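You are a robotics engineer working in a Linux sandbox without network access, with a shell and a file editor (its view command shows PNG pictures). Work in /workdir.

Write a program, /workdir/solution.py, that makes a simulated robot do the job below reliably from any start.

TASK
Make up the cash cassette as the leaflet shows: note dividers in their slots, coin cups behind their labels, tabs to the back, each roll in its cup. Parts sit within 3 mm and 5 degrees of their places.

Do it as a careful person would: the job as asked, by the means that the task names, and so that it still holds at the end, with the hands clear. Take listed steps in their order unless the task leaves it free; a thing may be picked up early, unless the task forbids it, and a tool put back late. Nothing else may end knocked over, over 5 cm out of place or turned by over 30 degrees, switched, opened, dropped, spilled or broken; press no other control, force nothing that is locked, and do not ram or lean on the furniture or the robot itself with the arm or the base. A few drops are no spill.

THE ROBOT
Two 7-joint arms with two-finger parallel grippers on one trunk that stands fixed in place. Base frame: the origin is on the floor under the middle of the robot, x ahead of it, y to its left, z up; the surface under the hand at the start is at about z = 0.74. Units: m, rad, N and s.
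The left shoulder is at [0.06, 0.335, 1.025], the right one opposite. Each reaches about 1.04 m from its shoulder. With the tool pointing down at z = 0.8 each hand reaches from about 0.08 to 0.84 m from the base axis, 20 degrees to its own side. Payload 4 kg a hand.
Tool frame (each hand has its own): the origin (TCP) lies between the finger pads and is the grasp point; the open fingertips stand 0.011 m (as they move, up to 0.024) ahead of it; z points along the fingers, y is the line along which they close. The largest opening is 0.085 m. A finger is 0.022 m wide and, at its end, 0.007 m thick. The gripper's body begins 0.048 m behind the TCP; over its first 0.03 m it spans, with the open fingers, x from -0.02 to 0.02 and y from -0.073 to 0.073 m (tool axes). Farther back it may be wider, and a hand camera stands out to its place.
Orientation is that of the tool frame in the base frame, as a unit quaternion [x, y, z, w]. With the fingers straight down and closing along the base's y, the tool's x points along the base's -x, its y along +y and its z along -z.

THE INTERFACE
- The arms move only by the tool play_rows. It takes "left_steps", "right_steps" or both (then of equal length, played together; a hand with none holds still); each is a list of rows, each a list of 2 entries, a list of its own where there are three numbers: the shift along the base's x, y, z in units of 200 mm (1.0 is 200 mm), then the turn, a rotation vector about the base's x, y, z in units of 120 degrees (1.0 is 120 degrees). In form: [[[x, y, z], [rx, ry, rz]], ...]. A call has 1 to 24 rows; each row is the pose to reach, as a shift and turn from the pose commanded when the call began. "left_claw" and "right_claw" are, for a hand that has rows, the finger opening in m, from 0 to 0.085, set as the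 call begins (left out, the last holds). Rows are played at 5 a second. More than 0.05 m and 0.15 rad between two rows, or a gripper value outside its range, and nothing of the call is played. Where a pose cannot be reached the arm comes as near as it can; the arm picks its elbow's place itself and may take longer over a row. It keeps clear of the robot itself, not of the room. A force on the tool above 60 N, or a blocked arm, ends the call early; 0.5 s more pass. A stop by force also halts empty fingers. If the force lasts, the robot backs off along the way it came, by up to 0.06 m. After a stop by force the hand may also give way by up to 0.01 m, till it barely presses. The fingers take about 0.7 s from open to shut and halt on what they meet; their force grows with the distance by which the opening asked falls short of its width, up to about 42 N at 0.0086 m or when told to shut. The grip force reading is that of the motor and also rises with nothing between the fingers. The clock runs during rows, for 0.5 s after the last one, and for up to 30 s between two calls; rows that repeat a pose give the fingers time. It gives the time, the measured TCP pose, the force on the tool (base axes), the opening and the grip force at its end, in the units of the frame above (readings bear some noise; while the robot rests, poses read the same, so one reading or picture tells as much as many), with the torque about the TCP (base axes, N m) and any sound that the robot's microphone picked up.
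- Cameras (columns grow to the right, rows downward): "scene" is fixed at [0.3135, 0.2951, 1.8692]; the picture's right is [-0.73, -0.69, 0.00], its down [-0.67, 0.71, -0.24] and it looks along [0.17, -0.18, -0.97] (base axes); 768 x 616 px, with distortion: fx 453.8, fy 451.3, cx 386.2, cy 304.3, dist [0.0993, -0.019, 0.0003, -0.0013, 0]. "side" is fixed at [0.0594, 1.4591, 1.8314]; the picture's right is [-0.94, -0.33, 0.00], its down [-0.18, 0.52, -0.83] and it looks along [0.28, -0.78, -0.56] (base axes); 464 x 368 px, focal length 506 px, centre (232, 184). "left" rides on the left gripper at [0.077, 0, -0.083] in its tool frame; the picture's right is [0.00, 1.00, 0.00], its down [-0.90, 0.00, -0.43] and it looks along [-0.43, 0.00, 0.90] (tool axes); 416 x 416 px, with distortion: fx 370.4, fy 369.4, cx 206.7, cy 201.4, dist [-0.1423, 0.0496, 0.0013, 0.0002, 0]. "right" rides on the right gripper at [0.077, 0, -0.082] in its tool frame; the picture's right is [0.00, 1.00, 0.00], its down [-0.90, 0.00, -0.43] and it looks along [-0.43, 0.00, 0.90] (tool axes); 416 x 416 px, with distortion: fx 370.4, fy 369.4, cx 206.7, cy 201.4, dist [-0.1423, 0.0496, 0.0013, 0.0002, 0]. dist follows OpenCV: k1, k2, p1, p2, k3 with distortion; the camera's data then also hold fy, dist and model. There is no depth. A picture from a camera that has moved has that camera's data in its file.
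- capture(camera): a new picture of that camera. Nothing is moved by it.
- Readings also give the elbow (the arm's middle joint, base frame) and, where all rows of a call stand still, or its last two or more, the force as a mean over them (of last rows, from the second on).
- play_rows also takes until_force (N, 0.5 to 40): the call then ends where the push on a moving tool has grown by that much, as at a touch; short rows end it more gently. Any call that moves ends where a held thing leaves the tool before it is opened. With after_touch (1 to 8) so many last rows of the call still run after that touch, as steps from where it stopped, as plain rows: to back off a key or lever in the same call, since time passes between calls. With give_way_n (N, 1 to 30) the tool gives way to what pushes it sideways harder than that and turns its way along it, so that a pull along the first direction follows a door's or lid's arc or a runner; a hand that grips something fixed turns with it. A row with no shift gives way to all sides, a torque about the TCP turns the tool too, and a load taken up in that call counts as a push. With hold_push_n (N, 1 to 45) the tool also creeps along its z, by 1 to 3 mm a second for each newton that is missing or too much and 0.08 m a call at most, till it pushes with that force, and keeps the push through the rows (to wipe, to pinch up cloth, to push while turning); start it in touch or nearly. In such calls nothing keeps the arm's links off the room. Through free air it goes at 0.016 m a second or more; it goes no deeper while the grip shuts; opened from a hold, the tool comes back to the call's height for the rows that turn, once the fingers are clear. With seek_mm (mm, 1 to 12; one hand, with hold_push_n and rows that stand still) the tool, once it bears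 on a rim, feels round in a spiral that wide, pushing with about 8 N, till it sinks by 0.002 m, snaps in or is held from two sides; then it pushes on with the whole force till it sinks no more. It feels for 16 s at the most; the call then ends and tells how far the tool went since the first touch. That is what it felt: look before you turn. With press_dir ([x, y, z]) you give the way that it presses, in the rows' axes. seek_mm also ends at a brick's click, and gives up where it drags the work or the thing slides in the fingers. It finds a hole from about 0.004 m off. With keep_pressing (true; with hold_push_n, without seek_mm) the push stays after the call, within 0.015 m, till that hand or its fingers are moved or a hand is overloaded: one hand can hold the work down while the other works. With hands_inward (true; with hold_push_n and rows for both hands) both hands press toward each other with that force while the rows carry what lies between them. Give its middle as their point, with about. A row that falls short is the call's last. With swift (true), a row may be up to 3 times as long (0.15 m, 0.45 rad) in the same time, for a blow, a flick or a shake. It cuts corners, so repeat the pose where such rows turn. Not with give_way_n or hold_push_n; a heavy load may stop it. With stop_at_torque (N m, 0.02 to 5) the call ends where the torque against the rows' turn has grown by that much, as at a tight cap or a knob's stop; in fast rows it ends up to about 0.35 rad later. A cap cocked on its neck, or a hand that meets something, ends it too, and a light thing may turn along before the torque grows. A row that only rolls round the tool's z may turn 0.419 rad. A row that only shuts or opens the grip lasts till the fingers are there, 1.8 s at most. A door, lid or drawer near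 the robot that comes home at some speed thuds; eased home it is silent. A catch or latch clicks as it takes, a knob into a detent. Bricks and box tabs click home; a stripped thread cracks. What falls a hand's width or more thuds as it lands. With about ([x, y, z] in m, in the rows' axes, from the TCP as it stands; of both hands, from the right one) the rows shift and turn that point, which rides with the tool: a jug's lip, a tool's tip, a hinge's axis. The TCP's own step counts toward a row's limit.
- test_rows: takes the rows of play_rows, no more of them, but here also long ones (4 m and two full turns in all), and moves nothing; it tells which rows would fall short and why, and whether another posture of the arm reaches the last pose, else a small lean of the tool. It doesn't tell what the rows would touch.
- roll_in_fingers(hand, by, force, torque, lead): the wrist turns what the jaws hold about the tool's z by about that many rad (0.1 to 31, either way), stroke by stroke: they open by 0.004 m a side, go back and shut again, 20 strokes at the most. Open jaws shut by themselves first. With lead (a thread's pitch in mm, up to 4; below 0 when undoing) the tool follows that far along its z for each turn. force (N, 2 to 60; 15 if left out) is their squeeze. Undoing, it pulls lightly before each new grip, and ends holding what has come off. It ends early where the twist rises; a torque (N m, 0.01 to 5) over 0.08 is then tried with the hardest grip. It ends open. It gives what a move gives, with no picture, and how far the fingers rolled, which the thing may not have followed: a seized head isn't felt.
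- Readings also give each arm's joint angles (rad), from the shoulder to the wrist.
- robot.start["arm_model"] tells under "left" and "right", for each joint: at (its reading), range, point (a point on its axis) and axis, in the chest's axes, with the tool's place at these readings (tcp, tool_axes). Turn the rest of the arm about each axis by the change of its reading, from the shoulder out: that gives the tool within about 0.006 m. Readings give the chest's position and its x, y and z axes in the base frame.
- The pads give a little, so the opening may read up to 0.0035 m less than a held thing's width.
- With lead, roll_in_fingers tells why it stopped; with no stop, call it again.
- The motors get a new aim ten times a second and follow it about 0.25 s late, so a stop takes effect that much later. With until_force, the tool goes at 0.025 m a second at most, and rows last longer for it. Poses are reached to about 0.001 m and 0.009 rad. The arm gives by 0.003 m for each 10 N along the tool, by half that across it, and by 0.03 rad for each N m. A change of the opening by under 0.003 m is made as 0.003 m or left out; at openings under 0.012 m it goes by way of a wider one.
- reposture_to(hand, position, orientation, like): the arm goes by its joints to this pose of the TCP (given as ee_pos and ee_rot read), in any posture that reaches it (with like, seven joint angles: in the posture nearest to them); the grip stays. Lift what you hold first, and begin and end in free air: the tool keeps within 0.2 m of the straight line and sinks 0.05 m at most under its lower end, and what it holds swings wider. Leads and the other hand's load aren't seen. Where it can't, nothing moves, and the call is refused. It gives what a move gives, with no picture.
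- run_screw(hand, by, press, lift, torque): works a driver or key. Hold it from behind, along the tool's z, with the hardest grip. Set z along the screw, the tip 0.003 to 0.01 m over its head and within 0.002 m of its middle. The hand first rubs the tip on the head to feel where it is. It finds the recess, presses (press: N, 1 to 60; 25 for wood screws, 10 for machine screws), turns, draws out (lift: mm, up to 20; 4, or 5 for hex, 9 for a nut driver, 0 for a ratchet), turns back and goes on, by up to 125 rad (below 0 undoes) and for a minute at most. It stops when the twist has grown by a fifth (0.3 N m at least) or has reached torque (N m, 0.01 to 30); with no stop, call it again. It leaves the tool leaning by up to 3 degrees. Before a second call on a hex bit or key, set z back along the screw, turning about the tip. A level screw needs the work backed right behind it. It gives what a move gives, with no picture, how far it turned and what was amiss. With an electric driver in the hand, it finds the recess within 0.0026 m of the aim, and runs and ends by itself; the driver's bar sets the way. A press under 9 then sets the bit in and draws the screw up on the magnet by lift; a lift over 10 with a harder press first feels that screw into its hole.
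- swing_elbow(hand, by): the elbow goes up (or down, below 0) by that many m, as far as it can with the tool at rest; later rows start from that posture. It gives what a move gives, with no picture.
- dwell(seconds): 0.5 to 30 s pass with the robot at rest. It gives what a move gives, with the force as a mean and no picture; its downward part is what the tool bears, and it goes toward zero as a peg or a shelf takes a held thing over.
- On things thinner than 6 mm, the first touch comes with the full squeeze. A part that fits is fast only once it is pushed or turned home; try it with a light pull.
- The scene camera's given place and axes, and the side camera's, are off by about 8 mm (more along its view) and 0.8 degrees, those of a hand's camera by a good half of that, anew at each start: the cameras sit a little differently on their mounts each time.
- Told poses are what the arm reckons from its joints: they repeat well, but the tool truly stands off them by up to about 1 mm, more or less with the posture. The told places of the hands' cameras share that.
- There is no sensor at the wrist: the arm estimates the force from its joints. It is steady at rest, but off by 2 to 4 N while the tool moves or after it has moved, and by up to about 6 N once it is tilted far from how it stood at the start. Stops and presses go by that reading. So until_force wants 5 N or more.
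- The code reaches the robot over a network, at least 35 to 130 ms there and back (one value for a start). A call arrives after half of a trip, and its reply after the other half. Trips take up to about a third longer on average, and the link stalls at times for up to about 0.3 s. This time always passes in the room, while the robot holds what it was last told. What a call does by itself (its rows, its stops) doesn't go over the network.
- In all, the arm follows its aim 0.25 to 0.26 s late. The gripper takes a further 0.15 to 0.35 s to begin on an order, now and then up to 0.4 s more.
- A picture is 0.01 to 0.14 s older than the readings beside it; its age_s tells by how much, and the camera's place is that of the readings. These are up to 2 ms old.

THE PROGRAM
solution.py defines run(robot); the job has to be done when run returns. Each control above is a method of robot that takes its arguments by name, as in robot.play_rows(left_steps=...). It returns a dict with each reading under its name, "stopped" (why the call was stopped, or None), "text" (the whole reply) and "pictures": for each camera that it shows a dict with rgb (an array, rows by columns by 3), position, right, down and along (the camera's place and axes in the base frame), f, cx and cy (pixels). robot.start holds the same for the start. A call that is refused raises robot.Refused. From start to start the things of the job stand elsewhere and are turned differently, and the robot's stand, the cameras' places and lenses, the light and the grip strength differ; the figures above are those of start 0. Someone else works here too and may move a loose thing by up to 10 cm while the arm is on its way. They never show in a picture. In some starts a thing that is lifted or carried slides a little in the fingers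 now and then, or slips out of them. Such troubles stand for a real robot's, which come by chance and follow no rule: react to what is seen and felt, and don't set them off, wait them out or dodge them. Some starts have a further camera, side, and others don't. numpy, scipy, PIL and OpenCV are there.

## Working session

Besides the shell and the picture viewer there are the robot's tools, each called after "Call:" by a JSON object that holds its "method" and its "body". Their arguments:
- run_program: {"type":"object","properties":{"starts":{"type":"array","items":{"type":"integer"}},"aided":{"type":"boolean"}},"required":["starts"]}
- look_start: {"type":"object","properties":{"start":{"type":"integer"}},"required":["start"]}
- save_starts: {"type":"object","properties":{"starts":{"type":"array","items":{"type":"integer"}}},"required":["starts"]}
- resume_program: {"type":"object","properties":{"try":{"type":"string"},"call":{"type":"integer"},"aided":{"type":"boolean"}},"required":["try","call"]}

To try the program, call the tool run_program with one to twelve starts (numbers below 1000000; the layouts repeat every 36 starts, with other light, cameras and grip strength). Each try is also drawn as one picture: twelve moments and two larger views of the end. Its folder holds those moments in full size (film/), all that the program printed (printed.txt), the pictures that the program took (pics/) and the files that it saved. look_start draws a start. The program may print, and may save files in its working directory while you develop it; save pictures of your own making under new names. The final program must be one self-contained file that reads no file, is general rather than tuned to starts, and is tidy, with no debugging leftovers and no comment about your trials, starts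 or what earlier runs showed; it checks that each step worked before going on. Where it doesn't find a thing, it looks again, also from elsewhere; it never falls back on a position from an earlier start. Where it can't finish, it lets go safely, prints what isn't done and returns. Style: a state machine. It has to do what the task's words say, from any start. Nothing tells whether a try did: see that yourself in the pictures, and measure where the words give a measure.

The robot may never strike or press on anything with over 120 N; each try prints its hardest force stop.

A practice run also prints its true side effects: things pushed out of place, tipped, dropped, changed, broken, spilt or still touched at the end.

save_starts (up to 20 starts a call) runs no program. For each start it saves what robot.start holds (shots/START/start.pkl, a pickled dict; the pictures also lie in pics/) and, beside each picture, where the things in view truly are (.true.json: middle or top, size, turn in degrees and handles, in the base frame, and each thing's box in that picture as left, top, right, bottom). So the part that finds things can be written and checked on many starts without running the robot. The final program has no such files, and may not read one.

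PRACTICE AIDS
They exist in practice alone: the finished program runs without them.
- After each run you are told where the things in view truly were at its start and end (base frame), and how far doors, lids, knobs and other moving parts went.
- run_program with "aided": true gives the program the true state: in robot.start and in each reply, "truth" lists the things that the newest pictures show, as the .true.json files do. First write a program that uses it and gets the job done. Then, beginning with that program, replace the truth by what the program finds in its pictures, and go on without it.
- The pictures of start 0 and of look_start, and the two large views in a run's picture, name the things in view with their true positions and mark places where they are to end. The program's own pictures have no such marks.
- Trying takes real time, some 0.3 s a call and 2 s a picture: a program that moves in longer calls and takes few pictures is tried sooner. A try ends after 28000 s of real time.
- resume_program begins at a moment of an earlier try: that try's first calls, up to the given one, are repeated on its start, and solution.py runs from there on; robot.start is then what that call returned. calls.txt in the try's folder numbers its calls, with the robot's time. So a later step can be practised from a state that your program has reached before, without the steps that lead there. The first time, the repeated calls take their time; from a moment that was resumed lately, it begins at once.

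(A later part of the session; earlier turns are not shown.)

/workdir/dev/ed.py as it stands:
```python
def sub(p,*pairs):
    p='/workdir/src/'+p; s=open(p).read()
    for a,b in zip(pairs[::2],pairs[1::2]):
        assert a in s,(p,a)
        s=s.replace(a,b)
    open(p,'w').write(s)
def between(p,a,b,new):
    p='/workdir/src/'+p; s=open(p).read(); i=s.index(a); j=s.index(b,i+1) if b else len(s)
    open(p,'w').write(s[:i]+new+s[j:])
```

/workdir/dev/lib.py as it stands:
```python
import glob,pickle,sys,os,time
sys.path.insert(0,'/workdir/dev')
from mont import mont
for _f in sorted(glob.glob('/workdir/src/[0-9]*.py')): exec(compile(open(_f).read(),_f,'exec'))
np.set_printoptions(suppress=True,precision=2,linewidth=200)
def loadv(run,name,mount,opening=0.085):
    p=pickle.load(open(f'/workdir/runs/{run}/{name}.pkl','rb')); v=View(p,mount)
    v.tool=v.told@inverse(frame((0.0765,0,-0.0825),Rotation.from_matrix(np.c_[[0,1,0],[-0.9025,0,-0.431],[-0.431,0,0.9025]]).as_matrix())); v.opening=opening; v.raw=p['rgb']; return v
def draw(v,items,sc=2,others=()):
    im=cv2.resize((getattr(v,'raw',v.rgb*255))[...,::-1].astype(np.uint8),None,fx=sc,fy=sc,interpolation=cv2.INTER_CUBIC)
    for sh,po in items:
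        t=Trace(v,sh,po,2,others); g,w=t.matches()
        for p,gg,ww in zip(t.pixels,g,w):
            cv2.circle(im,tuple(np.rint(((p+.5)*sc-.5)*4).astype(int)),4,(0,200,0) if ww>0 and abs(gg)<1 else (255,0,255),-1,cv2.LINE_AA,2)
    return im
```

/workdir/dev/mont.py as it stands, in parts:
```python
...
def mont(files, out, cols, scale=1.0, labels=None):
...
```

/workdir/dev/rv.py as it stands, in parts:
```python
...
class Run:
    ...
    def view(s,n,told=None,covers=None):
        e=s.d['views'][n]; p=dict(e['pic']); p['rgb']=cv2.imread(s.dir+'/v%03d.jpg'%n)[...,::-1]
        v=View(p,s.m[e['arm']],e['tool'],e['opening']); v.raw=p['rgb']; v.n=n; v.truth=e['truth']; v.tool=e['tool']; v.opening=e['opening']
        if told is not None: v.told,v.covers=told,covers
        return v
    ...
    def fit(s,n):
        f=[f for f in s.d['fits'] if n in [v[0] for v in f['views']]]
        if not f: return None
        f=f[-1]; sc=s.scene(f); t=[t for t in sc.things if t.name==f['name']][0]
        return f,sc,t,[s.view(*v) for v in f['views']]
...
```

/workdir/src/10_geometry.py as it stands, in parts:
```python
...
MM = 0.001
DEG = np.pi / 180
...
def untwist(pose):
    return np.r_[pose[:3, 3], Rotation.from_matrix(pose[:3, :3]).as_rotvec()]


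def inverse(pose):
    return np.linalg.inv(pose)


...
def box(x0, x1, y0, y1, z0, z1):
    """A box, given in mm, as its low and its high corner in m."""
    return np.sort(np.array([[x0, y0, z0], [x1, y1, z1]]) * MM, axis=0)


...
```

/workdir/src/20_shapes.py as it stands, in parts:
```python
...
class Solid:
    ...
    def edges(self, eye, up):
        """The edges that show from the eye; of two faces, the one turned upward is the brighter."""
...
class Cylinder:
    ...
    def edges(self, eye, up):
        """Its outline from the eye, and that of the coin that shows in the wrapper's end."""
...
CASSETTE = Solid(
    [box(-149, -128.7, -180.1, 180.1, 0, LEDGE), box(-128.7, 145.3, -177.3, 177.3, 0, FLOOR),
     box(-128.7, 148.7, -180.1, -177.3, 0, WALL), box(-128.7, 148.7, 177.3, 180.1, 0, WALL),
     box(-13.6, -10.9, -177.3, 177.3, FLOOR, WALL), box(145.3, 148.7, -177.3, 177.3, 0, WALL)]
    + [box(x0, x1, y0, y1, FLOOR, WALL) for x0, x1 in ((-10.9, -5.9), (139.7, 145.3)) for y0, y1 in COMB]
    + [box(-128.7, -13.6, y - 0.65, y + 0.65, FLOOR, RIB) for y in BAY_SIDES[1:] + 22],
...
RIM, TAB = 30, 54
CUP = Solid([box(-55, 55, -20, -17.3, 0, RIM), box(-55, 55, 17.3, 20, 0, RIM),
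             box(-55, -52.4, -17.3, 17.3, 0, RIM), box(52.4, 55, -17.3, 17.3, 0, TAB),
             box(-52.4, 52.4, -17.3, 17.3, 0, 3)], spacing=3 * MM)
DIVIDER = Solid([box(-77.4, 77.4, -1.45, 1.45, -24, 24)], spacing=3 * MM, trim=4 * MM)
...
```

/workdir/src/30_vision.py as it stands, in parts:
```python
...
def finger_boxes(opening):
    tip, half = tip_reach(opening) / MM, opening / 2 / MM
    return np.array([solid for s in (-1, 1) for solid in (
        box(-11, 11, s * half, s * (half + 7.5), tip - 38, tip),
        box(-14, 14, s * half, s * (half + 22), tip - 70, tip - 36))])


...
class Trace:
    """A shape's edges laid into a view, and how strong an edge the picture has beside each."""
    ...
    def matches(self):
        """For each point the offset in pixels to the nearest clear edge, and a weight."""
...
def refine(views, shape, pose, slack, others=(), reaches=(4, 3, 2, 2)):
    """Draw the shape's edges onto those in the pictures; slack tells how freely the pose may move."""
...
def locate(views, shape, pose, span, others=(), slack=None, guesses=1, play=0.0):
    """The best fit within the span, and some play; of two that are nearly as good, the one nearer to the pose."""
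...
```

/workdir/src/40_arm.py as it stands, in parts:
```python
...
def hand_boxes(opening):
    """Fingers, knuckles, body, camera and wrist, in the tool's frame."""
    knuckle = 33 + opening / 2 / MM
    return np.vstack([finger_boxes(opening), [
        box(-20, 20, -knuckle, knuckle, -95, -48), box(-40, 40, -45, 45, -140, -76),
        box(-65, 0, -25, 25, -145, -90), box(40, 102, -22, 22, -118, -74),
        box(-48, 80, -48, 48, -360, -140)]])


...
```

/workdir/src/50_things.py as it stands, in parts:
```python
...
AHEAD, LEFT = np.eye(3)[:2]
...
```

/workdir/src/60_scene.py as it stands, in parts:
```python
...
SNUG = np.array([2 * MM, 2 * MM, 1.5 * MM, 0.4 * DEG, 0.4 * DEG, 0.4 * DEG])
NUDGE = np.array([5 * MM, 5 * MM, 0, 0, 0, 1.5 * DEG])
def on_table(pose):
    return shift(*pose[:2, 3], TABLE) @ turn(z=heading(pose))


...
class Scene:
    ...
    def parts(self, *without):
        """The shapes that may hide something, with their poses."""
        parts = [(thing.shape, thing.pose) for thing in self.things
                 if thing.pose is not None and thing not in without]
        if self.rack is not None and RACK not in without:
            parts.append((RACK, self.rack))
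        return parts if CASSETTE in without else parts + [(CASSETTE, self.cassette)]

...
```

```bash
cd /workdir; X='fingers|update|STOP.*force' W=130 dev/lg 008_start2 'RIGHT NOTE' 'DIVIDER try 2' | head -50; echo ======; X='fingers|update|STOP.*force|anchor|choose|find>' W=130 dev/lg 008_start1 'RIGHT NOTE' '50 CT CUP try 2' | head -90
```

```text
RIGHT NOTE DIVIDER try 1 #33 t83
 rack v17 False [682.5 -409.5 -97.7] ['err[-0.2 0.9 -0.] yaw0 tilt0']
 plan>GRASP #35 right tip[0. 0. -4.2] pitch0 spin82>-0 cost0.0
 carry>ALIGN #41 F[1.4 -1.6 -0.6] w2.8
 anchor v19 q0.70 [-0. 0.4 0.6 -0. -0.1 0.3]
 anchor v20 q0.78 [0.6 0.3 -0.2 0.1 -0.2 0.1]
 fit v19 q0.85 s0.87 tint1.00 d [0.1 0.3 1.3 -0.2 0.1 0.1] err[0.1 0.2 0.7] yaw0 tilt0
 NO CASSETTE v21 q0.53
 anchor v22 q0.78 [0.6 0.3 -0.2 0.1 -0.2 0.1]
 align>FIND #49 
======
RIGHT NOTE DIVIDER try 1 #43 t100
 rack v22 False [884.7 -310.3 -81.6] ['err[0. -0. 0.] yaw0 tilt0']
 plan>PULL_RACK #45 
 rack v23 False [828.3 -331.4 -56.6] ['err[0.6 0. 0.] yaw0 tilt0']
 pull_rack>FIND #52 cpu5.1 
RIGHT NOTE DIVIDER try 2 #52 t124 (array([801., -349., 769.]), -57.0, 0) (array([828., -331., 769.]), -57.0, 0) (array([854., -314
 rack v24 False [828.1 -331. -56.5] ['err[0.4 0.4 0.] yaw0 tilt0']
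 plan>GRASP #54 right tip[0.1 0. 0.3] pitch24 spin-57>-0 cost1.0
 carry>ALIGN #60 F[-2.4 -3.7 -1.2] w2.7
 #61 STOP None | left hand out of reach, approached as far as the arm can: row 17 (row 17: joint 4 at its end (1 is at the shoulde
 fit v26 q0.88 s0.83 tint1.00 d [0.7 -0.7 0.4 -0.6 0.1 0.2] err[0.3 -0.8 -0.2] yaw0 tilt0
 #65 STOP None | left hand out of reach, approached as far as the arm can: row 2 (row 2: joint 4 at its end (1 is at the shoulder)
 fit v28 q0.91 s0.84 tint1.00 d [-0.1 0.6 0.4 -0.1 -0.2 0.] err[0.3 -0.8 0.4] yaw0 tilt4
 lower>RELEASE #71 F[-2.2 -2.4 0.3] w2.7
 #74 STOP None | left hand out of reach, approached as far as the arm can: row 2 (row 2: joint 4 at its end (1 is at the shoulder)
 fit v30 q0.96 s1.00 tint1.00 d [0.3 0.2 0. -0. 0.2 -0.] err[-0.3 -0.4 0.4] yaw0 tilt0
 check>CHOOSE #76 off 0.4 mm 0.2 deg
MIDDLE NOTE DIVIDER try 1 #76 t169
 rack v32 False [828.5 -331.4 -56.5] ['err[0.5 -0.4 0.] yaw0 tilt0']
 plan>GRASP #79 right tip[0.1 0. 0.3] pitch24 spin-57>0 cost1.7
 carry>ALIGN #86 F[-1.1 -2.9 -1.1] w2.7
 fit v34 q0.91 s0.84 tint1.00 d [-0.3 -0.7 -0.3 -0.7 -0.1 0.3] err[-0.2 -0.3 0.9] yaw0 tilt0
 fit v36 q0.92 s0.84 tint1.00 d [-0.1 -0.4 -0.1 -0. -0. 0.] err[-0. -0.6 0.6] yaw0 tilt4
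 lower>RELEASE #96 F[-2.1 -3. 0.8] w2.7
 fit v38 q0.94 s0.68 tint1.00 d [0.5 0.4 0.2 0.2 -0. -0.1] err[-0.3 -0.5 0.4] yaw0 tilt0
 check>CHOOSE #100 off 0.6 mm 0.2 deg
LEFT NOTE DIVIDER try 1 #100 t217
 rack v40 False [828.5 -331.7 -56.] ['err[2. 0.2 0.] yaw-0 tilt5']
 plan>GRASP #103 right tip[0.1 0. 1.7] pitch32 spin-56>0 cost2.1
 carry>ALIGN #110 F[-1. -2.8 -0.8] w2.7
 fit v42 q0.89 s0.80 tint1.00 d [-0.5 -0.1 0.6 -0.7 0.3 0.2] err[-0.4 -0.5 0.6] yaw1 tilt0
 fit v44 q0.86 s0.77 tint1.00 d [0.3 0.4 0.4 0.6 0.2 -0.] err[0.2 -0.4 0.6] yaw0 tilt4
 lower>RELEASE #120 F[-1.3 -3. 0.6] w2.7
 fit v46 q0.96 s0.64 tint1.00 d [0.1 0.1 0.1 0. 0.2 0.] err[0.2 0.4 0.4] yaw0 tilt0
 check>CHOOSE #124 off 0.2 mm 0.2 deg
1 CT CUP try 1 #124 t265
 fit v48 q0.79 s0.93 tint0.96 d [0.2 -0.9 0. 0. 0. 0.] err[0. 0.1 0.] yaw0 tilt0
 plan>GRASP #127 left tip[0. -18.7 12.8] pitch0 spin2>0 cost0.5
 carry>ALIGN #133 F[0.6 1.6 0.1] w2.7
 fit v50 q0.80 s0.78 tint0.88 d [0.1 -0. -0.4 0.1 0. -0.2] err[0.3 -0.3 0.6] yaw0 tilt0
 fit v52 q0.87 s0.72 tint0.82 d [0.3 0.2 0.2 0.2 0.1 -0.1] err[-0.2 -0. 0.4] yaw-0 tilt0
 lower>RELEASE #141 F[1. -0.5 0.7] w2.7
 fit v54 q0.92 s0.83 tint0.93 d [0.6 0. 0. 0.2 -0.2 0.2] err[0.4 0.2 0.2] yaw0 tilt0
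 check>CHOOSE #145 off 0.6 mm 0.3 deg
2 CT CUP try 1 #145 t305
 fit v56 q0.92 s0.95 tint0.92 d [0.8 -0.8 0. 0. 0. -0.2] err[-0.1 -0.1 0.] yaw0 tilt0
 plan>GRASP #148 left tip[0. -18.7 12.8] pitch0 spin10>-0 cost0.4
 carry>ALIGN #154 F[-0.7 -0.4 -0.4] w2.7
 fit v58 q0.82 s0.78 tint0.71 d [0.7 -0.2 -0. -0.6 0.4 -0.] err[0.3 -0.2 0.4] yaw0 tilt0
 fit v60 q0.82 s0.70 tint0.73 d [-0.3 0.4 0.6 0.7 -0. 0.1] err[0.3 0.4 1.] yaw-0 tilt1
 lower>RELEASE #162 F[0.4 0. 0.7] w2.7
 fit v62 q0.96 s0.84 tint0.99 d [0.1 0.1 0.1 0.2 -0. 0.1] err[0.1 0.5 0.1] yaw0 tilt0
 check>CHOOSE #166 off 0.1 mm 0.2 deg
5 CT CUP try 1 #166 t344
 fit v64 q1.00 s0.95 tint1.00 d [0.1 -0.8 0. 0. 0. 0.] err[-0.5 0.2 0.] yaw0 tilt0
 plan>GRASP #169 left tip[0. -18.7 12.8] pitch0 spin11>-0 cost0.4
 #174 STOP  7 (left hand): LEFT THE TOOL
 feel stop: off [0. 0.5 0.3] F [0. 0.2 -1.6] w 0.0
 carry>FIND #176 F[0. -0.5 -1.9] w12.8
5 CT CUP try 2 #176 t365 (array([598., 408., 767.]), -79.0, 0)
 fit v66 q1.00 s0.96 tint1.00 d [0.1 0.9 0. 0. 0. -0.3] err[-0.6 0.1 0.] yaw0 tilt0
 plan>GRASP #178 left tip[0. -18.7 12.8] pitch0 spin11>-0 cost0.4
 carry>ALIGN #184 F[0.3 1.6 -0.8] w2.7
 fit v68 q0.87 s0.78 tint1.00 d [0.2 0. 0.6 0. 0.2 -0.1] err[0.1 0.6 0.3] yaw-0 tilt1
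 fit v70 q0.87 s0.72 tint1.00 d [-0.1 -0. -0. 0.1 0.1 -0.] err[0. 0.3 0.1] yaw-0 tilt1
 lower>RELEASE #192 F[0.5 1.1 0.3] w2.7
 fit v72 q0.97 s0.83 tint1.00 d [-0.1 -0.2 0.1 0.2 -0. -0.1] err[0. 0.1 0.2] yaw-0 tilt0
 check>CHOOSE #196 off 0.2 mm 0.2 deg
10 CT CUP try 1 #196 t398
 fit v74 q0.99 s0.94 tint1.00 d [0.5 -0.2 0. 0. 0. -0.] err[-0.3 0.2 0.] yaw-0 tilt0
 plan>GRASP #199 left tip[0. -18.7 12.8] pitch0 spin-2>-0 cost0.4
 carry>ALIGN #205 F[-0.8 1.3 -0.8] w2.7
 fit v76 q0.87 s0.78 tint1.00 d [0.2 0.1 0.5 0.3 -0. -0.1] err[0.3 0.2 0.1] yaw-0 tilt0
 fit v78 q0.87 s0.73 tint1.00 d [-0.4 0.3 -0.4 -0. 0.2 -0.1] err[-0.5 0.6 -0.] yaw0 tilt1
 lower>RELEASE #213 F[0. 0.3 0.5] w2.7
 fit v80 q0.96 s0.84 tint1.00 d [0.4 -0.2 0. 0. -0.2 -0.] err[0.5 0.1 0.1] yaw-0 tilt0
 check>CHOOSE #217 off 0.5 mm 0.2 deg
20 CT CUP try 1 #217 t435
 fit v82 q0.98 s0.94 tint1.00 d [0.6 -0.4 0. 0. 0. -0.] err[-0.5 0.3 0.] yaw-0 tilt0
 plan>GRASP #220 left tip[-19.9 -18.7 15.8] pitch16 spin4>-0 cost1.4
 carry>ALIGN #227 F[0.1 0.4 -0.4] w2.7
 fit v84 q0.84 s0.72 tint1.00 d [0.3 -0.3 0.3 -0.9 -0.4 -0.1] err[-0.5 0.6 0.4] yaw0 tilt1
 fit v86 q0.85 s0.71 tint1.00 d [-0.1 -0. 0.2 0. 0.3 0.1] err[0.3 -0. -0.2] yaw-0 tilt1
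 lower>RELEASE #235 F[0.8 1. 1.] w2.7
 fit v88 q0.96 s0.88 tint1.00 d [0.7 -0.3 0.1 0.2 -0.2 -0.1] err[-0.4 -0.1 0.] yaw-0 tilt0
 check>CHOOSE #239 off 0.8 mm 0.3 deg
50 CT CUP try 1 #239 t476
 fit v90 q1.00 s0.95 tint0.96 d [-0.2 -0.9 0. 0. 0. -0.1] err[-0.3 0.3 0.] yaw-1 tilt0
 plan>GRASP #242 left tip[0. -18.7 14.3] pitch8 spin15>-0 cost0.7
 #249 STOP  12 (left hand): LEFT THE TOOL
```

```bash
cd /workdir && X='fingers|STOP.*force|anchor|choose|find>' W=150 dev/lg 008_start1 '50 CT CUP try 1' '2 CT ROLL' | grep -v "update" | head -60; grep -c "LEFT THE\|held thing" runs/008*/log.txt; cd dev; python3 rv.py 008_start2 3 1.2 19 21r 20; cp ../view/a.png ../view/b.png; python3 rv.py 008_start1 3 1.2 92r 86 87
```

```text
50 CT CUP try 1 #239 t476
 fit v90 q1.00 s0.95 tint0.96 d [-0.2 -0.9 0. 0. 0. -0.1] err[-0.3 0.3 0.] yaw-1 tilt0
 plan>GRASP #242 left tip[0. -18.7 14.3] pitch8 spin15>-0 cost0.7
 #249 STOP  12 (left hand): LEFT THE TOOL
 carry>FIND #251 F[0.2 -0.7 -2.5] w12.8
50 CT CUP try 2 #251 t503 (array([593., 51., 804.]), -72.0, 0)
 fit v92 q0.00 s0.92 tint0.00 d [-7.6 -7.3 0. 0. 0. -7.5] err[149.1 386.2 -37.] yaw-10 tilt0
50 CT CUP try 3 #253 t507 (array([593., 51., 804.]), -72.0, 0)
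50 CT CUP try 4 #278 t542 (array([593., 51., 804.]), -72.0, 0)
1 EURO CUP try 1 #278 t542
 fit v105 q0.96 s0.95 tint1.00 d [0. 0.2 0. 0. 0. 0.1] err[-0.2 1.1 0.] yaw0 tilt0
 plan>GRASP #281 left tip[0. 18.7 14.3] pitch8 spin6>-0 cost0.7
 carry>ALIGN #287 F[0. 2.3 -0.1] w3.2
 fit v107 q0.84 s0.91 tint1.00 d [0.7 0.9 1.3 0.8 -0.6 -0.2] err[0.4 0.4 0.9] yaw0 tilt1
 feel stop: off [0.7 -1.3 13.4] F [0.2 -0.7 0.2] w 3.2
 fit v109 q0.85 s0.91 tint1.00 d [-0.1 0.3 -0.1 0.1 0.1 -0.] err[-0.4 0.3 1.] yaw0 tilt1
 feel stop: off [-0.2 0.6 13.8] F [0.1 -0.9 0.6] w 3.2
 fit v111 q0.85 s0.91 tint1.00 d [0.1 -0. 0.3 -0. -0. -0.1] err[0.7 0.1 0.6] yaw-0 tilt1
 feel stop: off [0.5 -0.9 13.7] F [0.8 -0.2 0.9] w 3.2
 feel stop: off [0.2 -0.8 41.] F [1. -1.3 -0.9] w 3.2
 lower>ALIGN #299 F[1.5 -0.6 -0.7] w3.2
 fit v113 q0.86 s0.91 tint1.00 d [-0.1 0. -0.4 0.1 -0.1 0.1] err[0.2 0.3 1.1] yaw0 tilt1
 feel stop: off [0.7 -0.8 13.4] F [0.6 -1.1 1.7] w 3.2
 fit v115 q0.84 s0.91 tint1.00 d [-0.1 0. 0. 0. 0. 0.1] err[-0.5 -0.3 0.9] yaw0 tilt1
 feel stop: off [-0.1 0.1 13.6] F [0.6 -0.6 1.1] w 3.2
 fit v117 q0.84 s0.91 tint1.00 d [0.2 -0. 0.1 -0. 0.1 0.] err[-0.1 0.5 0.1] yaw0 tilt1
 feel stop: off [0.7 -0. 13.9] F [0. -0.3 1.4] w 3.2
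 feel stop: off [-0.2 0.1 41.5] F [-0.5 -1.3 1.1] w 3.2
 lower>ALIGN #310 F[1.3 -0.8 1.1] w3.2
 fit v119 q0.87 s0.91 tint1.00 d [-0.1 0.2 0.1 -0.1 -0.1 -0.1] err[0.5 0.6 0.6] yaw-0 tilt1
 feel stop: off [-0.3 -1. 13.4] F [0.4 0.7 1.2] w 3.2
 fit v121 q0.86 s0.91 tint1.00 d [0.1 -0.1 0. -0.1 0. -0.1] err[0.7 0.5 1.] yaw-0 tilt1
 feel stop: off [-0.3 0.7 14.] F [-0.2 -1.2 1.4] w 3.2
 fit v123 q0.86 s0.91 tint1.00 d [-0.2 -0.1 -0. 0.1 0.1 0.] err[-0.4 0. 0.6] yaw-0 tilt1
 feel stop: off [0.6 -0.5 13.4] F [0.2 -0.4 0.5] w 2.7
 feel stop: off [0.8 -0.1 41.4] F [0.3 -1.3 2.] w 3.2
 lower>ALIGN #321 F[1.3 -1.1 1.] w3.2
 fit v125 q0.86 s0.91 tint1.00 d [0. 0.1 -0.1 -0.1 0. -0.1] err[-0.2 0.2 0.3] yaw-0 tilt0
 feel stop: off [0.7 -1.2 13.2] F [1. -0.5 0.7] w 2.7
 fit v127 q0.86 s0.91 tint1.00 d [0.3 0. 0. 0. -0.2 0.2] err[0.1 0.3 0.7] yaw-1 tilt1
 feel stop: off [-0.2 -0. 13.7] F [0.6 0.6 2.1] w 3.2
 fit v129 q0.86 s0.91 tint1.00 d [-0.4 0. 0.1 0.1 -0. -0.] err[0.3 0.6 0.1] yaw-0 tilt0
 feel stop: off [0.3 -0. 13.7] F [1. -1.1 2.3] w 3.2
 feel stop: off [0. 0.1 41.4] F [1.1 -1.2 2.6] w 3.2
 lower>RELEASE #331 F[1.1 -1.2 2.6] w3.2
 fit v131 q0.37 s0.82 tint0.73 d [2.7 2.7 0.8 0. 0.2 -0.2] err[3.7 18.2 -33.3] yaw-0 tilt21
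 check>CHOOSE #335 off 3.9 mm 0.3 deg
1 EURO CUP try 2 #335 t616 (array([607., -125., 808.]), -90.0, 21)
 fit v133 q0.45 s0.93 tint1.00 d [-2.7 -0. 0. 0. -0. 0.2] err[1. 18.2 -33.3] yaw-0 tilt21
 plan>FIND #338 
1 EURO CUP try 3 #338 t622 (array([607., -125., 808.]), -90.0, 21)
 fit v134 q0.46 s1.00 tint1.00 d [4. -0.8 0. 0. 0. -0.2] err[-10. -1.5 -41.] yaw180 tilt21
1 EURO CUP try 4 #340 t624 (array([607., -125., 808.]), -90.0, 21)
2 EURO CUP try 1 #340 t624
 fit v135 q0.98 s0.93 tint0.96 d [0.1 0.3 0. 0. 0. -0.] err[0.2 -0. 0.] yaw-0 tilt0
 plan>GRASP #342 left tip[0. 18.7 14.3] pitch8 spin-3>-0 cost2.4
 #348 STOP  7 (left hand): LEFT THE TOOL
 carry>FIND #350 F[0.5 1. -3.7] w12.8
2 EURO CUP try 2 #350 t643 (array([759., 232., 767.]), -82.0, 0)
 fit v137 q0.47 s1.00 tint0.97 d [5.4 6.2 0. -0. -0. -170.6] err[4.9 -0.2 0.] yaw178 tilt0
runs/008_start1/log.txt:3
runs/008_start2/log.txt:1
runs/008_start7/log.txt:0
```

View /workdir/view/b.png

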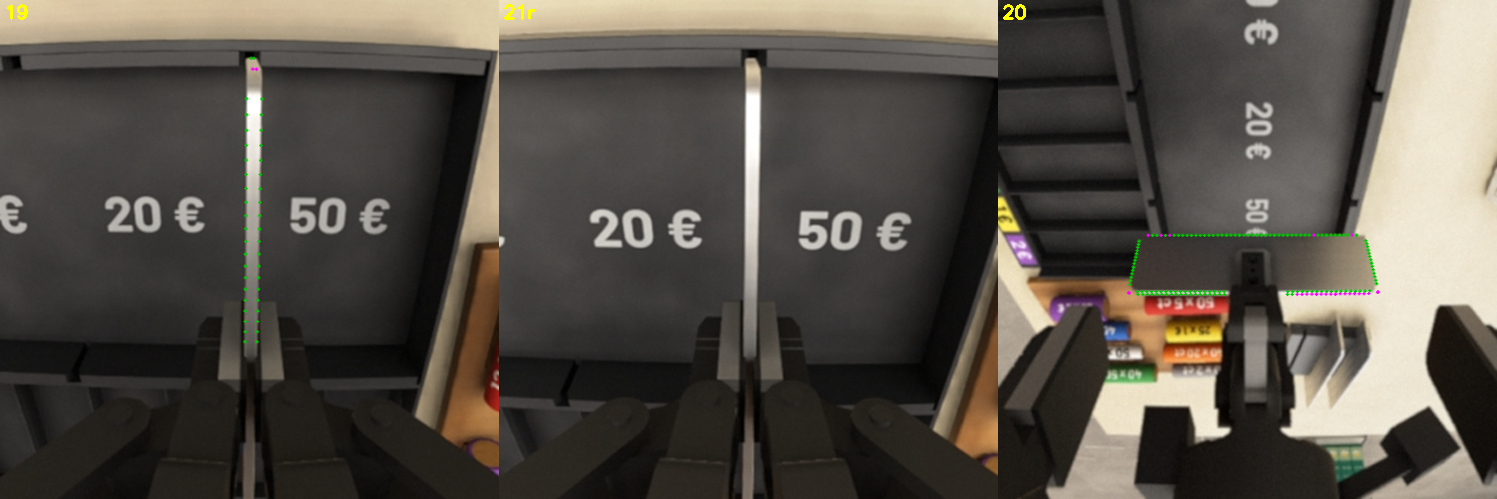

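View /workdir/view/a.png

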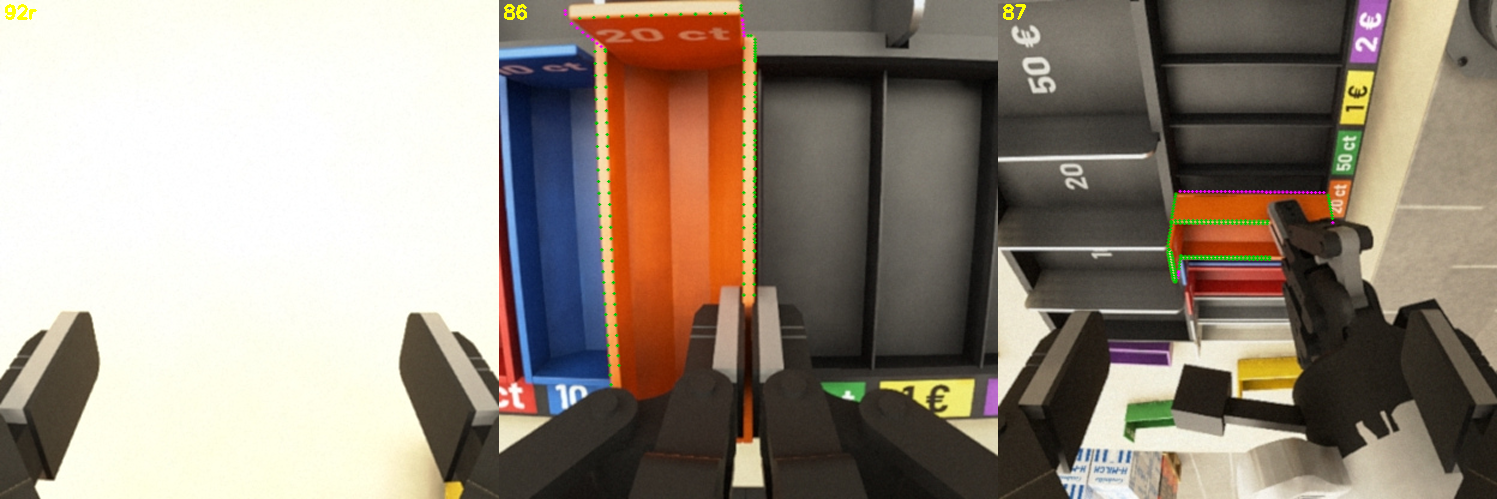

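```bash
cd /workdir && grep -B6 -A3 "held thing" runs/008_start2/log.txt | cut -c1-140; grep -h "NO CASS" runs/008_start[27]/log.txt | tr -s ' \n' ' ' | sed 's/NO CASSETTE//g'; echo; X='fingers|STOP.*force|anchor|choose|find>|carry>|lower>REL|CUP|plan' W=110 dev/lg 008_start7 '1 CT ROLL' 'EURO ROLL try 2' | head -60; grep -h "out of reach" runs/008*/log.txt | cut -c1-230 | head -3
```

```text
   fit v151 q0.92 s1.00 tint0.85 d [ 1.5  0.4  0.   0.   0.  -0. ] err[-0.6  1.   0. ] yaw0 tilt90
   update v151 missing ['2 euro cup']
 find>PLAN #399 cpu0.2 
 plan>GRASP #399 cpu0.3 right tip[ 0.   0.  -3.8] pitch0 spin3>-0 cost7.9
   fingers 0: w 16.4 f 32 F [-0.5  1.1  1.5]
 grasp>CARRY #403 cpu0.1 
   #405 STOP stopped in row 5 (right hand): the held thing left the tool; the commanded pose is now the measured one | right joints allow a 
   fingers 26: w 26.0 f 0 F [ 0.1 -1.  -0.8]
 carry>FIND #407 cpu0.0 F[ 0.3 -0.3 -2. ] w26.0 TWISTED [-0.3  0.4 -0.2  2.   0.1  0.7  0.1]
1 CT ROLL try 2 #407 t754 (array([ 426., -392.,  758.]), -86.0, 90)
  v21 q0.53  v33 q0.47  v45 q0.54  v140 q0.50  v156 q0.49  v162 q0.51  v104 q0.52 
1 CT ROLL try 1 #289 t585
 fit v108 q0.92 s1.00 tint0.89 d [-0.5 0.3 0. 0. 0. 0.1] err[-0.1 0. 0.] yaw-0 tilt90
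 fit v110 q0.95 s0.71 tint0.41 d [0.4 0.3 1.3 0. 0.3 0.1] err[-0.4 0.4 1.1] yaw0 tilt90
 fit v112 q0.78 s0.71 tint0.39 d [-0.9 0. -0.4 -0. -0.2 0.] err[-1.5 -0.1 0.4] yaw0 tilt90
 fit v114 q0.86 s0.88 tint0.76 d [1.5 -0.6 0.3 -0. 0. -0.1] err[0.2 -0.1 0.4] yaw0 tilt90
 check>CHOOSE #311 off 1.6 mm 0.1 deg
2 CT ROLL try 1 #311 t624
 fit v116 q0.89 s1.00 tint0.88 d [0.2 0.4 0. 0. 0. -0.] err[0.2 0.6 -0.7] yaw-0 tilt90
 fit v118 q0.79 s0.72 tint0.60 d [-0.4 0.2 0.3 -0. -0.5 -0.] err[-1.1 0.6 0.3] yaw0 tilt90
 fit v120 q0.73 s0.71 tint0.54 d [0.3 -0. 0.5 -0. -0.2 0.] err[-0.6 0.4 0.6] yaw0 tilt90
 fit v122 q0.84 s0.87 tint0.96 d [-0.1 -0.2 0.8 0. -0. 0.3] err[-0.3 0. 0.1] yaw0 tilt90
 check>CHOOSE #333 off 0.8 mm 0.3 deg
5 CT ROLL try 1 #333 t664
 fit v124 q0.96 s1.00 tint0.95 d [0. 0.5 0. 0. 0. -0.] err[0.2 0.1 -0.4] yaw-0 tilt90
 fit v126 q0.89 s0.71 tint1.00 d [0.2 0.3 1.1 0. 0.9 0.2] err[-0.6 0.3 0.5] yaw1 tilt90
 fit v128 q0.86 s0.71 tint1.00 d [0.2 -0.1 0.7 0. -1.4 -0.2] err[-0.2 0.4 0.8] yaw-0 tilt90
 fit v130 q0.95 s1.00 tint0.86 d [0.2 -0.9 1. -0. -0.2 0.1] err[-0.1 0.6 0.8] yaw0 tilt90
 check>CHOOSE #354 off 1.3 mm 0.2 deg
10 CT ROLL try 1 #354 t700
 fit v132 q0.99 s1.00 tint1.00 d [0.1 0.6 0. 0. 0. 0.3] err[-0.7 0.6 -0.2] yaw-0 tilt90
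 fit v134 q0.81 s0.69 tint1.00 d [-0.2 0.1 -0.1 0. 1.2 0.] err[-0.5 -0.1 -0.1] yaw-0 tilt90
 fit v136 q0.91 s0.69 tint1.00 d [0.3 -0.2 1. -0. -1.6 0.] err[0.2 0.4 0.7] yaw1 tilt91
 fit v138 q0.88 s1.00 tint1.00 d [0.6 -0.4 0.9 -0. -0.2 -0.6] err[-0.8 0.1 0.7] yaw1 tilt90
 check>CHOOSE #375 off 1.2 mm 0.6 deg
20 CT ROLL try 1 #375 t737
 fit v140 q0.96 s1.00 tint1.00 d [0.3 0.8 0. 0. 0. -0.1] err[0.1 0.2 0.] yaw-0 tilt90
 fit v142 q0.92 s0.71 tint0.51 d [0.4 0. 0.8 -0. 0.1 -0.1] err[-0.8 -0.3 0.4] yaw0 tilt90
 fit v144 q0.80 s0.72 tint0.57 d [0. 0. 0.9 -0. -0.9 0.] err[-0.6 -0.3 1.3] yaw0 tilt90
 fit v146 q0.89 s0.87 tint1.00 d [0.6 0.1 0.9 0. -0.2 1.7] err[0.5 0.6 0.9] yaw-0 tilt90
 check>CHOOSE #396 off 1.1 mm 1.7 deg
50 CT ROLL try 1 #396 t774
 fit v148 q0.96 s1.00 tint1.00 d [0. -0.5 0. 0. 0. -0.] 
 fit v150 q0.86 s0.74 tint0.96 d [0.3 0.6 -0.4 0. -0.8 -1.] 
 fit v152 q0.90 s0.74 tint1.00 d [-0.1 -0.5 1.1 0. 0.5 1.] 
 fit v154 q0.95 s0.87 tint1.00 d [-0.8 -1. 1. -0. -0. 0.] 
 check>CHOOSE #417 off 1.6 mm 0.0 deg
1 EURO ROLL try 1 #417 t812
 fit v156 q0.97 s1.00 tint0.89 d [0. -0.1 0. 0. 0. 0.2] 
 fit v158 q0.85 s0.64 tint1.00 d [0.4 -0.7 1.5 0. -0.7 -0.8] 
 fit v160 q0.84 s0.66 tint1.00 d [-0.2 0.5 0.1 -0. -0.2 0.9] 
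 fit v162 q0.88 s1.00 tint1.00 d [0.3 -1.2 0.7 0. -0.2 -0.1] 
 check>CHOOSE #438 off 1.4 mm 0.2 deg
2 EURO ROLL try 1 #438 t847
 fit v164 q0.98 s1.00 tint1.00 d [0.1 -0.2 0. 0. 0. 0.1] 
 update v164 missing ['2 euro cup']
   #61 STOP None | left hand out of reach, approached as far as the arm can: row 17 (row 17: joint 4 at its end (1 is at the shoulder); short by 0.013 m and 0.035 rad) left joints allow a turn about the tool's z of: [4.887, -1.047
   #65 STOP None | left hand out of reach, approached as far as the arm can: row 2 (row 2: joint 4 at its end (1 is at the shoulder); short by 0.008 m and 0.017 rad) left joints allow a turn about the tool's z of: [4.887, -1.047]
   #74 STOP None | left hand out of reach, approached as far as the arm can: row 2 (row 2: joint 4 at its end (1 is at the shoulder); short by 0.007 m and 0.017 rad) left joints allow a turn about the tool's z of: [4.887, -1.047]
```

```bash
cd /workdir/dev && cat > t2.py <<'E'
from rv import *
ims=[]
for r,n,m in (('008_start2',33,31),('008_start7',104,102),('008_start7',105,102)):
    R=Run(r); f,sc,t,V=R.fit(m); v=R.view(n)
    if n>100: t.pose=f['seat']
    g=locate([v],CASSETTE,on_table(sc.cassette),NUDGE,sc.parts(CASSETTE),SNUG); print(g.quality,untwist(inverse(sc.cassette)@g.pose)/[MM,MM,MM,DEG,DEG,DEG])
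    ims.append(draw(v,[(CASSETTE,g.pose)],1.5,sc.parts(CASSETTE)))
mont(ims,'/workdir/view/a.png',3,1)
# cup residuals
G={}
for r in ('008_start7','008_start1'):
  R=Run(r)
  for f in R.d['fits']:
    if f['state']!='align' or f['q']<.8 or f['views'][0][0]>100: continue
    f,sc,t,V=R.fit(f['views'][0][0])
    for v in V:
        tr=Trace(v,t.shape,f['pose'],4,sc.parts(t)); g,ww=tr.matches()
        for p,a,s,gg,w in zip(tr.edges.points/MM,tr.edges.along,tr.slopes,g,ww):
            ax=int(np.argmax(abs(a))); o=[i for i in range(3) if i!=ax]; sg=np.array([1,np.sign(p[1]),1])
            G.setdefault((t.name[-3:],ax,*[float(round(x,1)) for x in (p*sg)[o]]),[]).append((*(s[:3]*sg)[o]*MM,gg,w))
for k,v in sorted(G.items()):
    v=np.array(v); m=v[:,3]>0
    if len(v)<60: continue
    x=least_squares(lambda x:np.r_[(v[m,:2]@x-v[m,2])*v[m,3],x*1],[0,0],loss='soft_l1',f_scale=.4).x
    print(k,len(v),'hit%.2f'%m.mean(),x,'mad %.2f'%np.median(abs(v[m,:2]@x-v[m,2])))
E
python3 t2.py
```

```text
0.4723127035830619 [-0.17 -0.26  0.02 -0.    0.04 -0.01]
0.52 [ 0.13  0.12 -0.02 -0.13  0.04 -0.02]
0.45623836126629425 [-0.14 -1.11 -0.   -0.29  0.04  0.1 ]
('cup', 0, 17.3, 30.0) 1721 hit1.00 [-0.2   0.17] mad 0.20
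('cup', 0, 17.3, 54.0) 160 hit0.93 [-0.32  0.08] mad 0.59
('cup', 0, 20.0, 0.0) 832 hit1.00 [-0.01  1.77] mad 0.17
('cup', 0, 20.0, 30.0) 1806 hit0.99 [-0.   -0.04] mad 0.19
('cup', 1, -55.0, 30.0) 318 hit1.00 [-0.15 -0.02] mad 0.18
('cup', 1, -52.4, 30.0) 231 hit1.00 [0.28 0.19] mad 0.10
('cup', 1, 52.4, 54.0) 479 hit1.00 [-0.03  0.05] mad 0.17
('cup', 1, 55.0, 0.0) 315 hit1.00 [-0.04  0.02] mad 0.13
('cup', 1, 55.0, 30.0) 134 hit1.00 [ 0.19 -0.07] mad 0.21
('cup', 1, 55.0, 54.0) 457 hit1.00 [0.06 0.01] mad 0.18
('cup', 2, -55.0, 20.0) 207 hit1.00 [-0.03 -0.02] mad 0.27
('cup', 2, 52.4, 17.3) 237 hit1.00 [ 0.11 -0.03] mad 0.23
('cup', 2, 55.0, 17.3) 528 hit0.95 [-0.2  -0.01] mad 0.41
('cup', 2, 55.0, 20.0) 593 hit0.99 [ 0.1  -0.02] mad 0.19
('der', 0, 1.4, -24.0) 719 hit0.97 [-0.05 -0.2 ] mad 0.20
('der', 0, 1.4, 24.0) 1365 hit0.97 [0.02 0.02] mad 0.34
('der', 2, -77.4, 1.4) 168 hit0.95 [-0.03  0.08] mad 0.14
('der', 2, 77.4, 1.4) 232 hit0.99 [ 0.1  -0.09] mad 0.14
```

View /workdir/view/a.png

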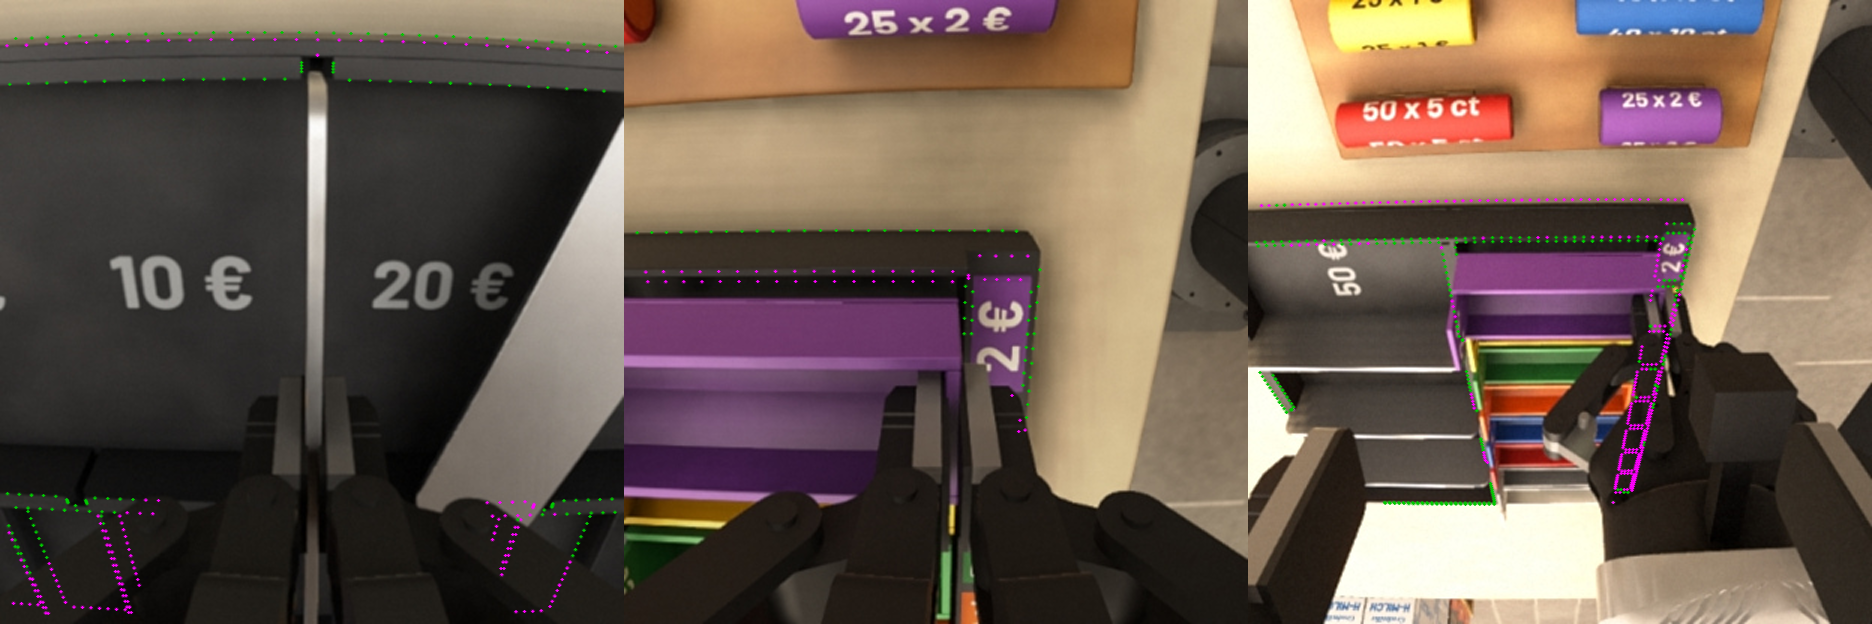

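```bash
cd /workdir/dev && python3 - <<'E'
from ed import *
sub('30_vision.py','''        box(-14, 14, s * half, s * (half + 22), tip - 70, tip - 36))])''','''        box(-14, 14, s * half, s * (half + 16), tip - 46, tip - 30),
        box(-19, 19, s * half, s * (half + 34), tip - 60, tip - 44),
        box(-19, 19, s * half, s * (half * 0.55 + 50), tip - 76, tip - 56))])''')
sub('40_arm.py','knuckle = 33 + opening / 2 / MM','knuckle = 62 + opening / 8 / MM')
sub('20_shapes.py','''box(-55, 55, -20, -17.3, 0, RIM), box(-55, 55, 17.3, 20, 0, RIM),
             box(-55, -52.4, -17.3, 17.3, 0, RIM), box(52.4, 55, -17.3, 17.3, 0, TAB),
             box(-52.4, 52.4, -17.3, 17.3, 0, 3)]''','''box(-55, 55, -20, -17.1, 1.8, RIM), box(-55, 55, 17.1, 20, 1.8, RIM),
             box(-55, -52.2, -17.1, 17.1, 0, RIM), box(52.3, 55, -17.1, 17.1, 0, TAB),
             box(-52.2, 52.3, -17.1, 17.1, 0, 3)]''')
E
cat > t2.py <<'E'
from rv import *
G={}
for r in ('008_start7','008_start1','008_start2'):
  R=Run(r)
  for f in R.d['fits']:
    if f['state']!='align' or f['q']<.75 or (r[-1]=='1' and f['views'][0][0]>100): continue
    f,sc,t,V=R.fit(f['views'][0][0])
    for v in V:
        class S:
            def edges(s,e,u): E=CASSETTE.edges(e,u); return E[E.points[:,2]>.001]
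        P=refine([v],S(),sc.cassette,SNUG,sc.parts(CASSETTE)).pose
        tr=Trace(v,CASSETTE,P,4,sc.parts(CASSETTE)); g,ww=tr.matches()
        for p,a,s,gg,w in zip(tr.edges.points/MM,tr.edges.along,tr.slopes,g,ww):
            ax=int(np.argmax(abs(a))); o=[i for i in range(3) if i!=ax]; sg=np.array([1,np.sign(p[1]),1])
            if p[2]<1 or p[2]>30: G.setdefault((ax,*[float(round(x,1)) for x in (p*sg)[o]]),[]).append((*(s[:3]*sg)[o]*MM,gg,w))
for k,v in sorted(G.items()):
    v=np.array(v); m=v[:,3]>0
    if len(v)<60: continue
    x=least_squares(lambda x:np.r_[(v[m,:2]@x-v[m,2])*v[m,3],x*1],[0,0],loss='soft_l1',f_scale=.4).x
    print(k,len(v),'hit%.2f'%m.mean(),x,'mad %.2f'%np.median(abs(v[m,:2]@x-v[m,2])))
E
python3 t2.py
```

```text
(0, 3.8, 34.2) 600 hit0.95 [0.02 0.07] mad 0.18
(0, 84.2, 34.2) 597 hit0.86 [0.01 0.05] mad 0.20
(0, 91.8, 34.2) 447 hit0.93 [-0.    0.13] mad 0.15
(0, 177.3, 34.2) 2782 hit0.98 [ 0.29 -0.06] mad 0.28
(0, 180.1, 0.0) 1391 hit1.00 [-0.24  3.03] mad 0.13
(0, 180.1, 34.2) 2873 hit0.97 [-0.18 -0.19] mad 0.24
(1, -128.7, 34.2) 102 hit0.96 [0.17 0.1 ] mad 0.23
(1, -13.6, 34.2) 3668 hit0.96 [-0.01 -0.01] mad 0.09
(1, -10.9, 34.2) 115 hit0.96 [0.11 0.22] mad 0.13
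(1, -5.9, 34.2) 4364 hit0.91 [-0.02 -0.1 ] mad 0.16
(1, 139.7, 34.2) 1473 hit0.97 [-0.06  0.23] mad 0.06
(1, 148.7, 0.0) 126 hit1.00 [-0.04  0.03] mad 0.15
(1, 148.7, 34.2) 1601 hit1.00 [ 0.07 -0.14] mad 0.07
```

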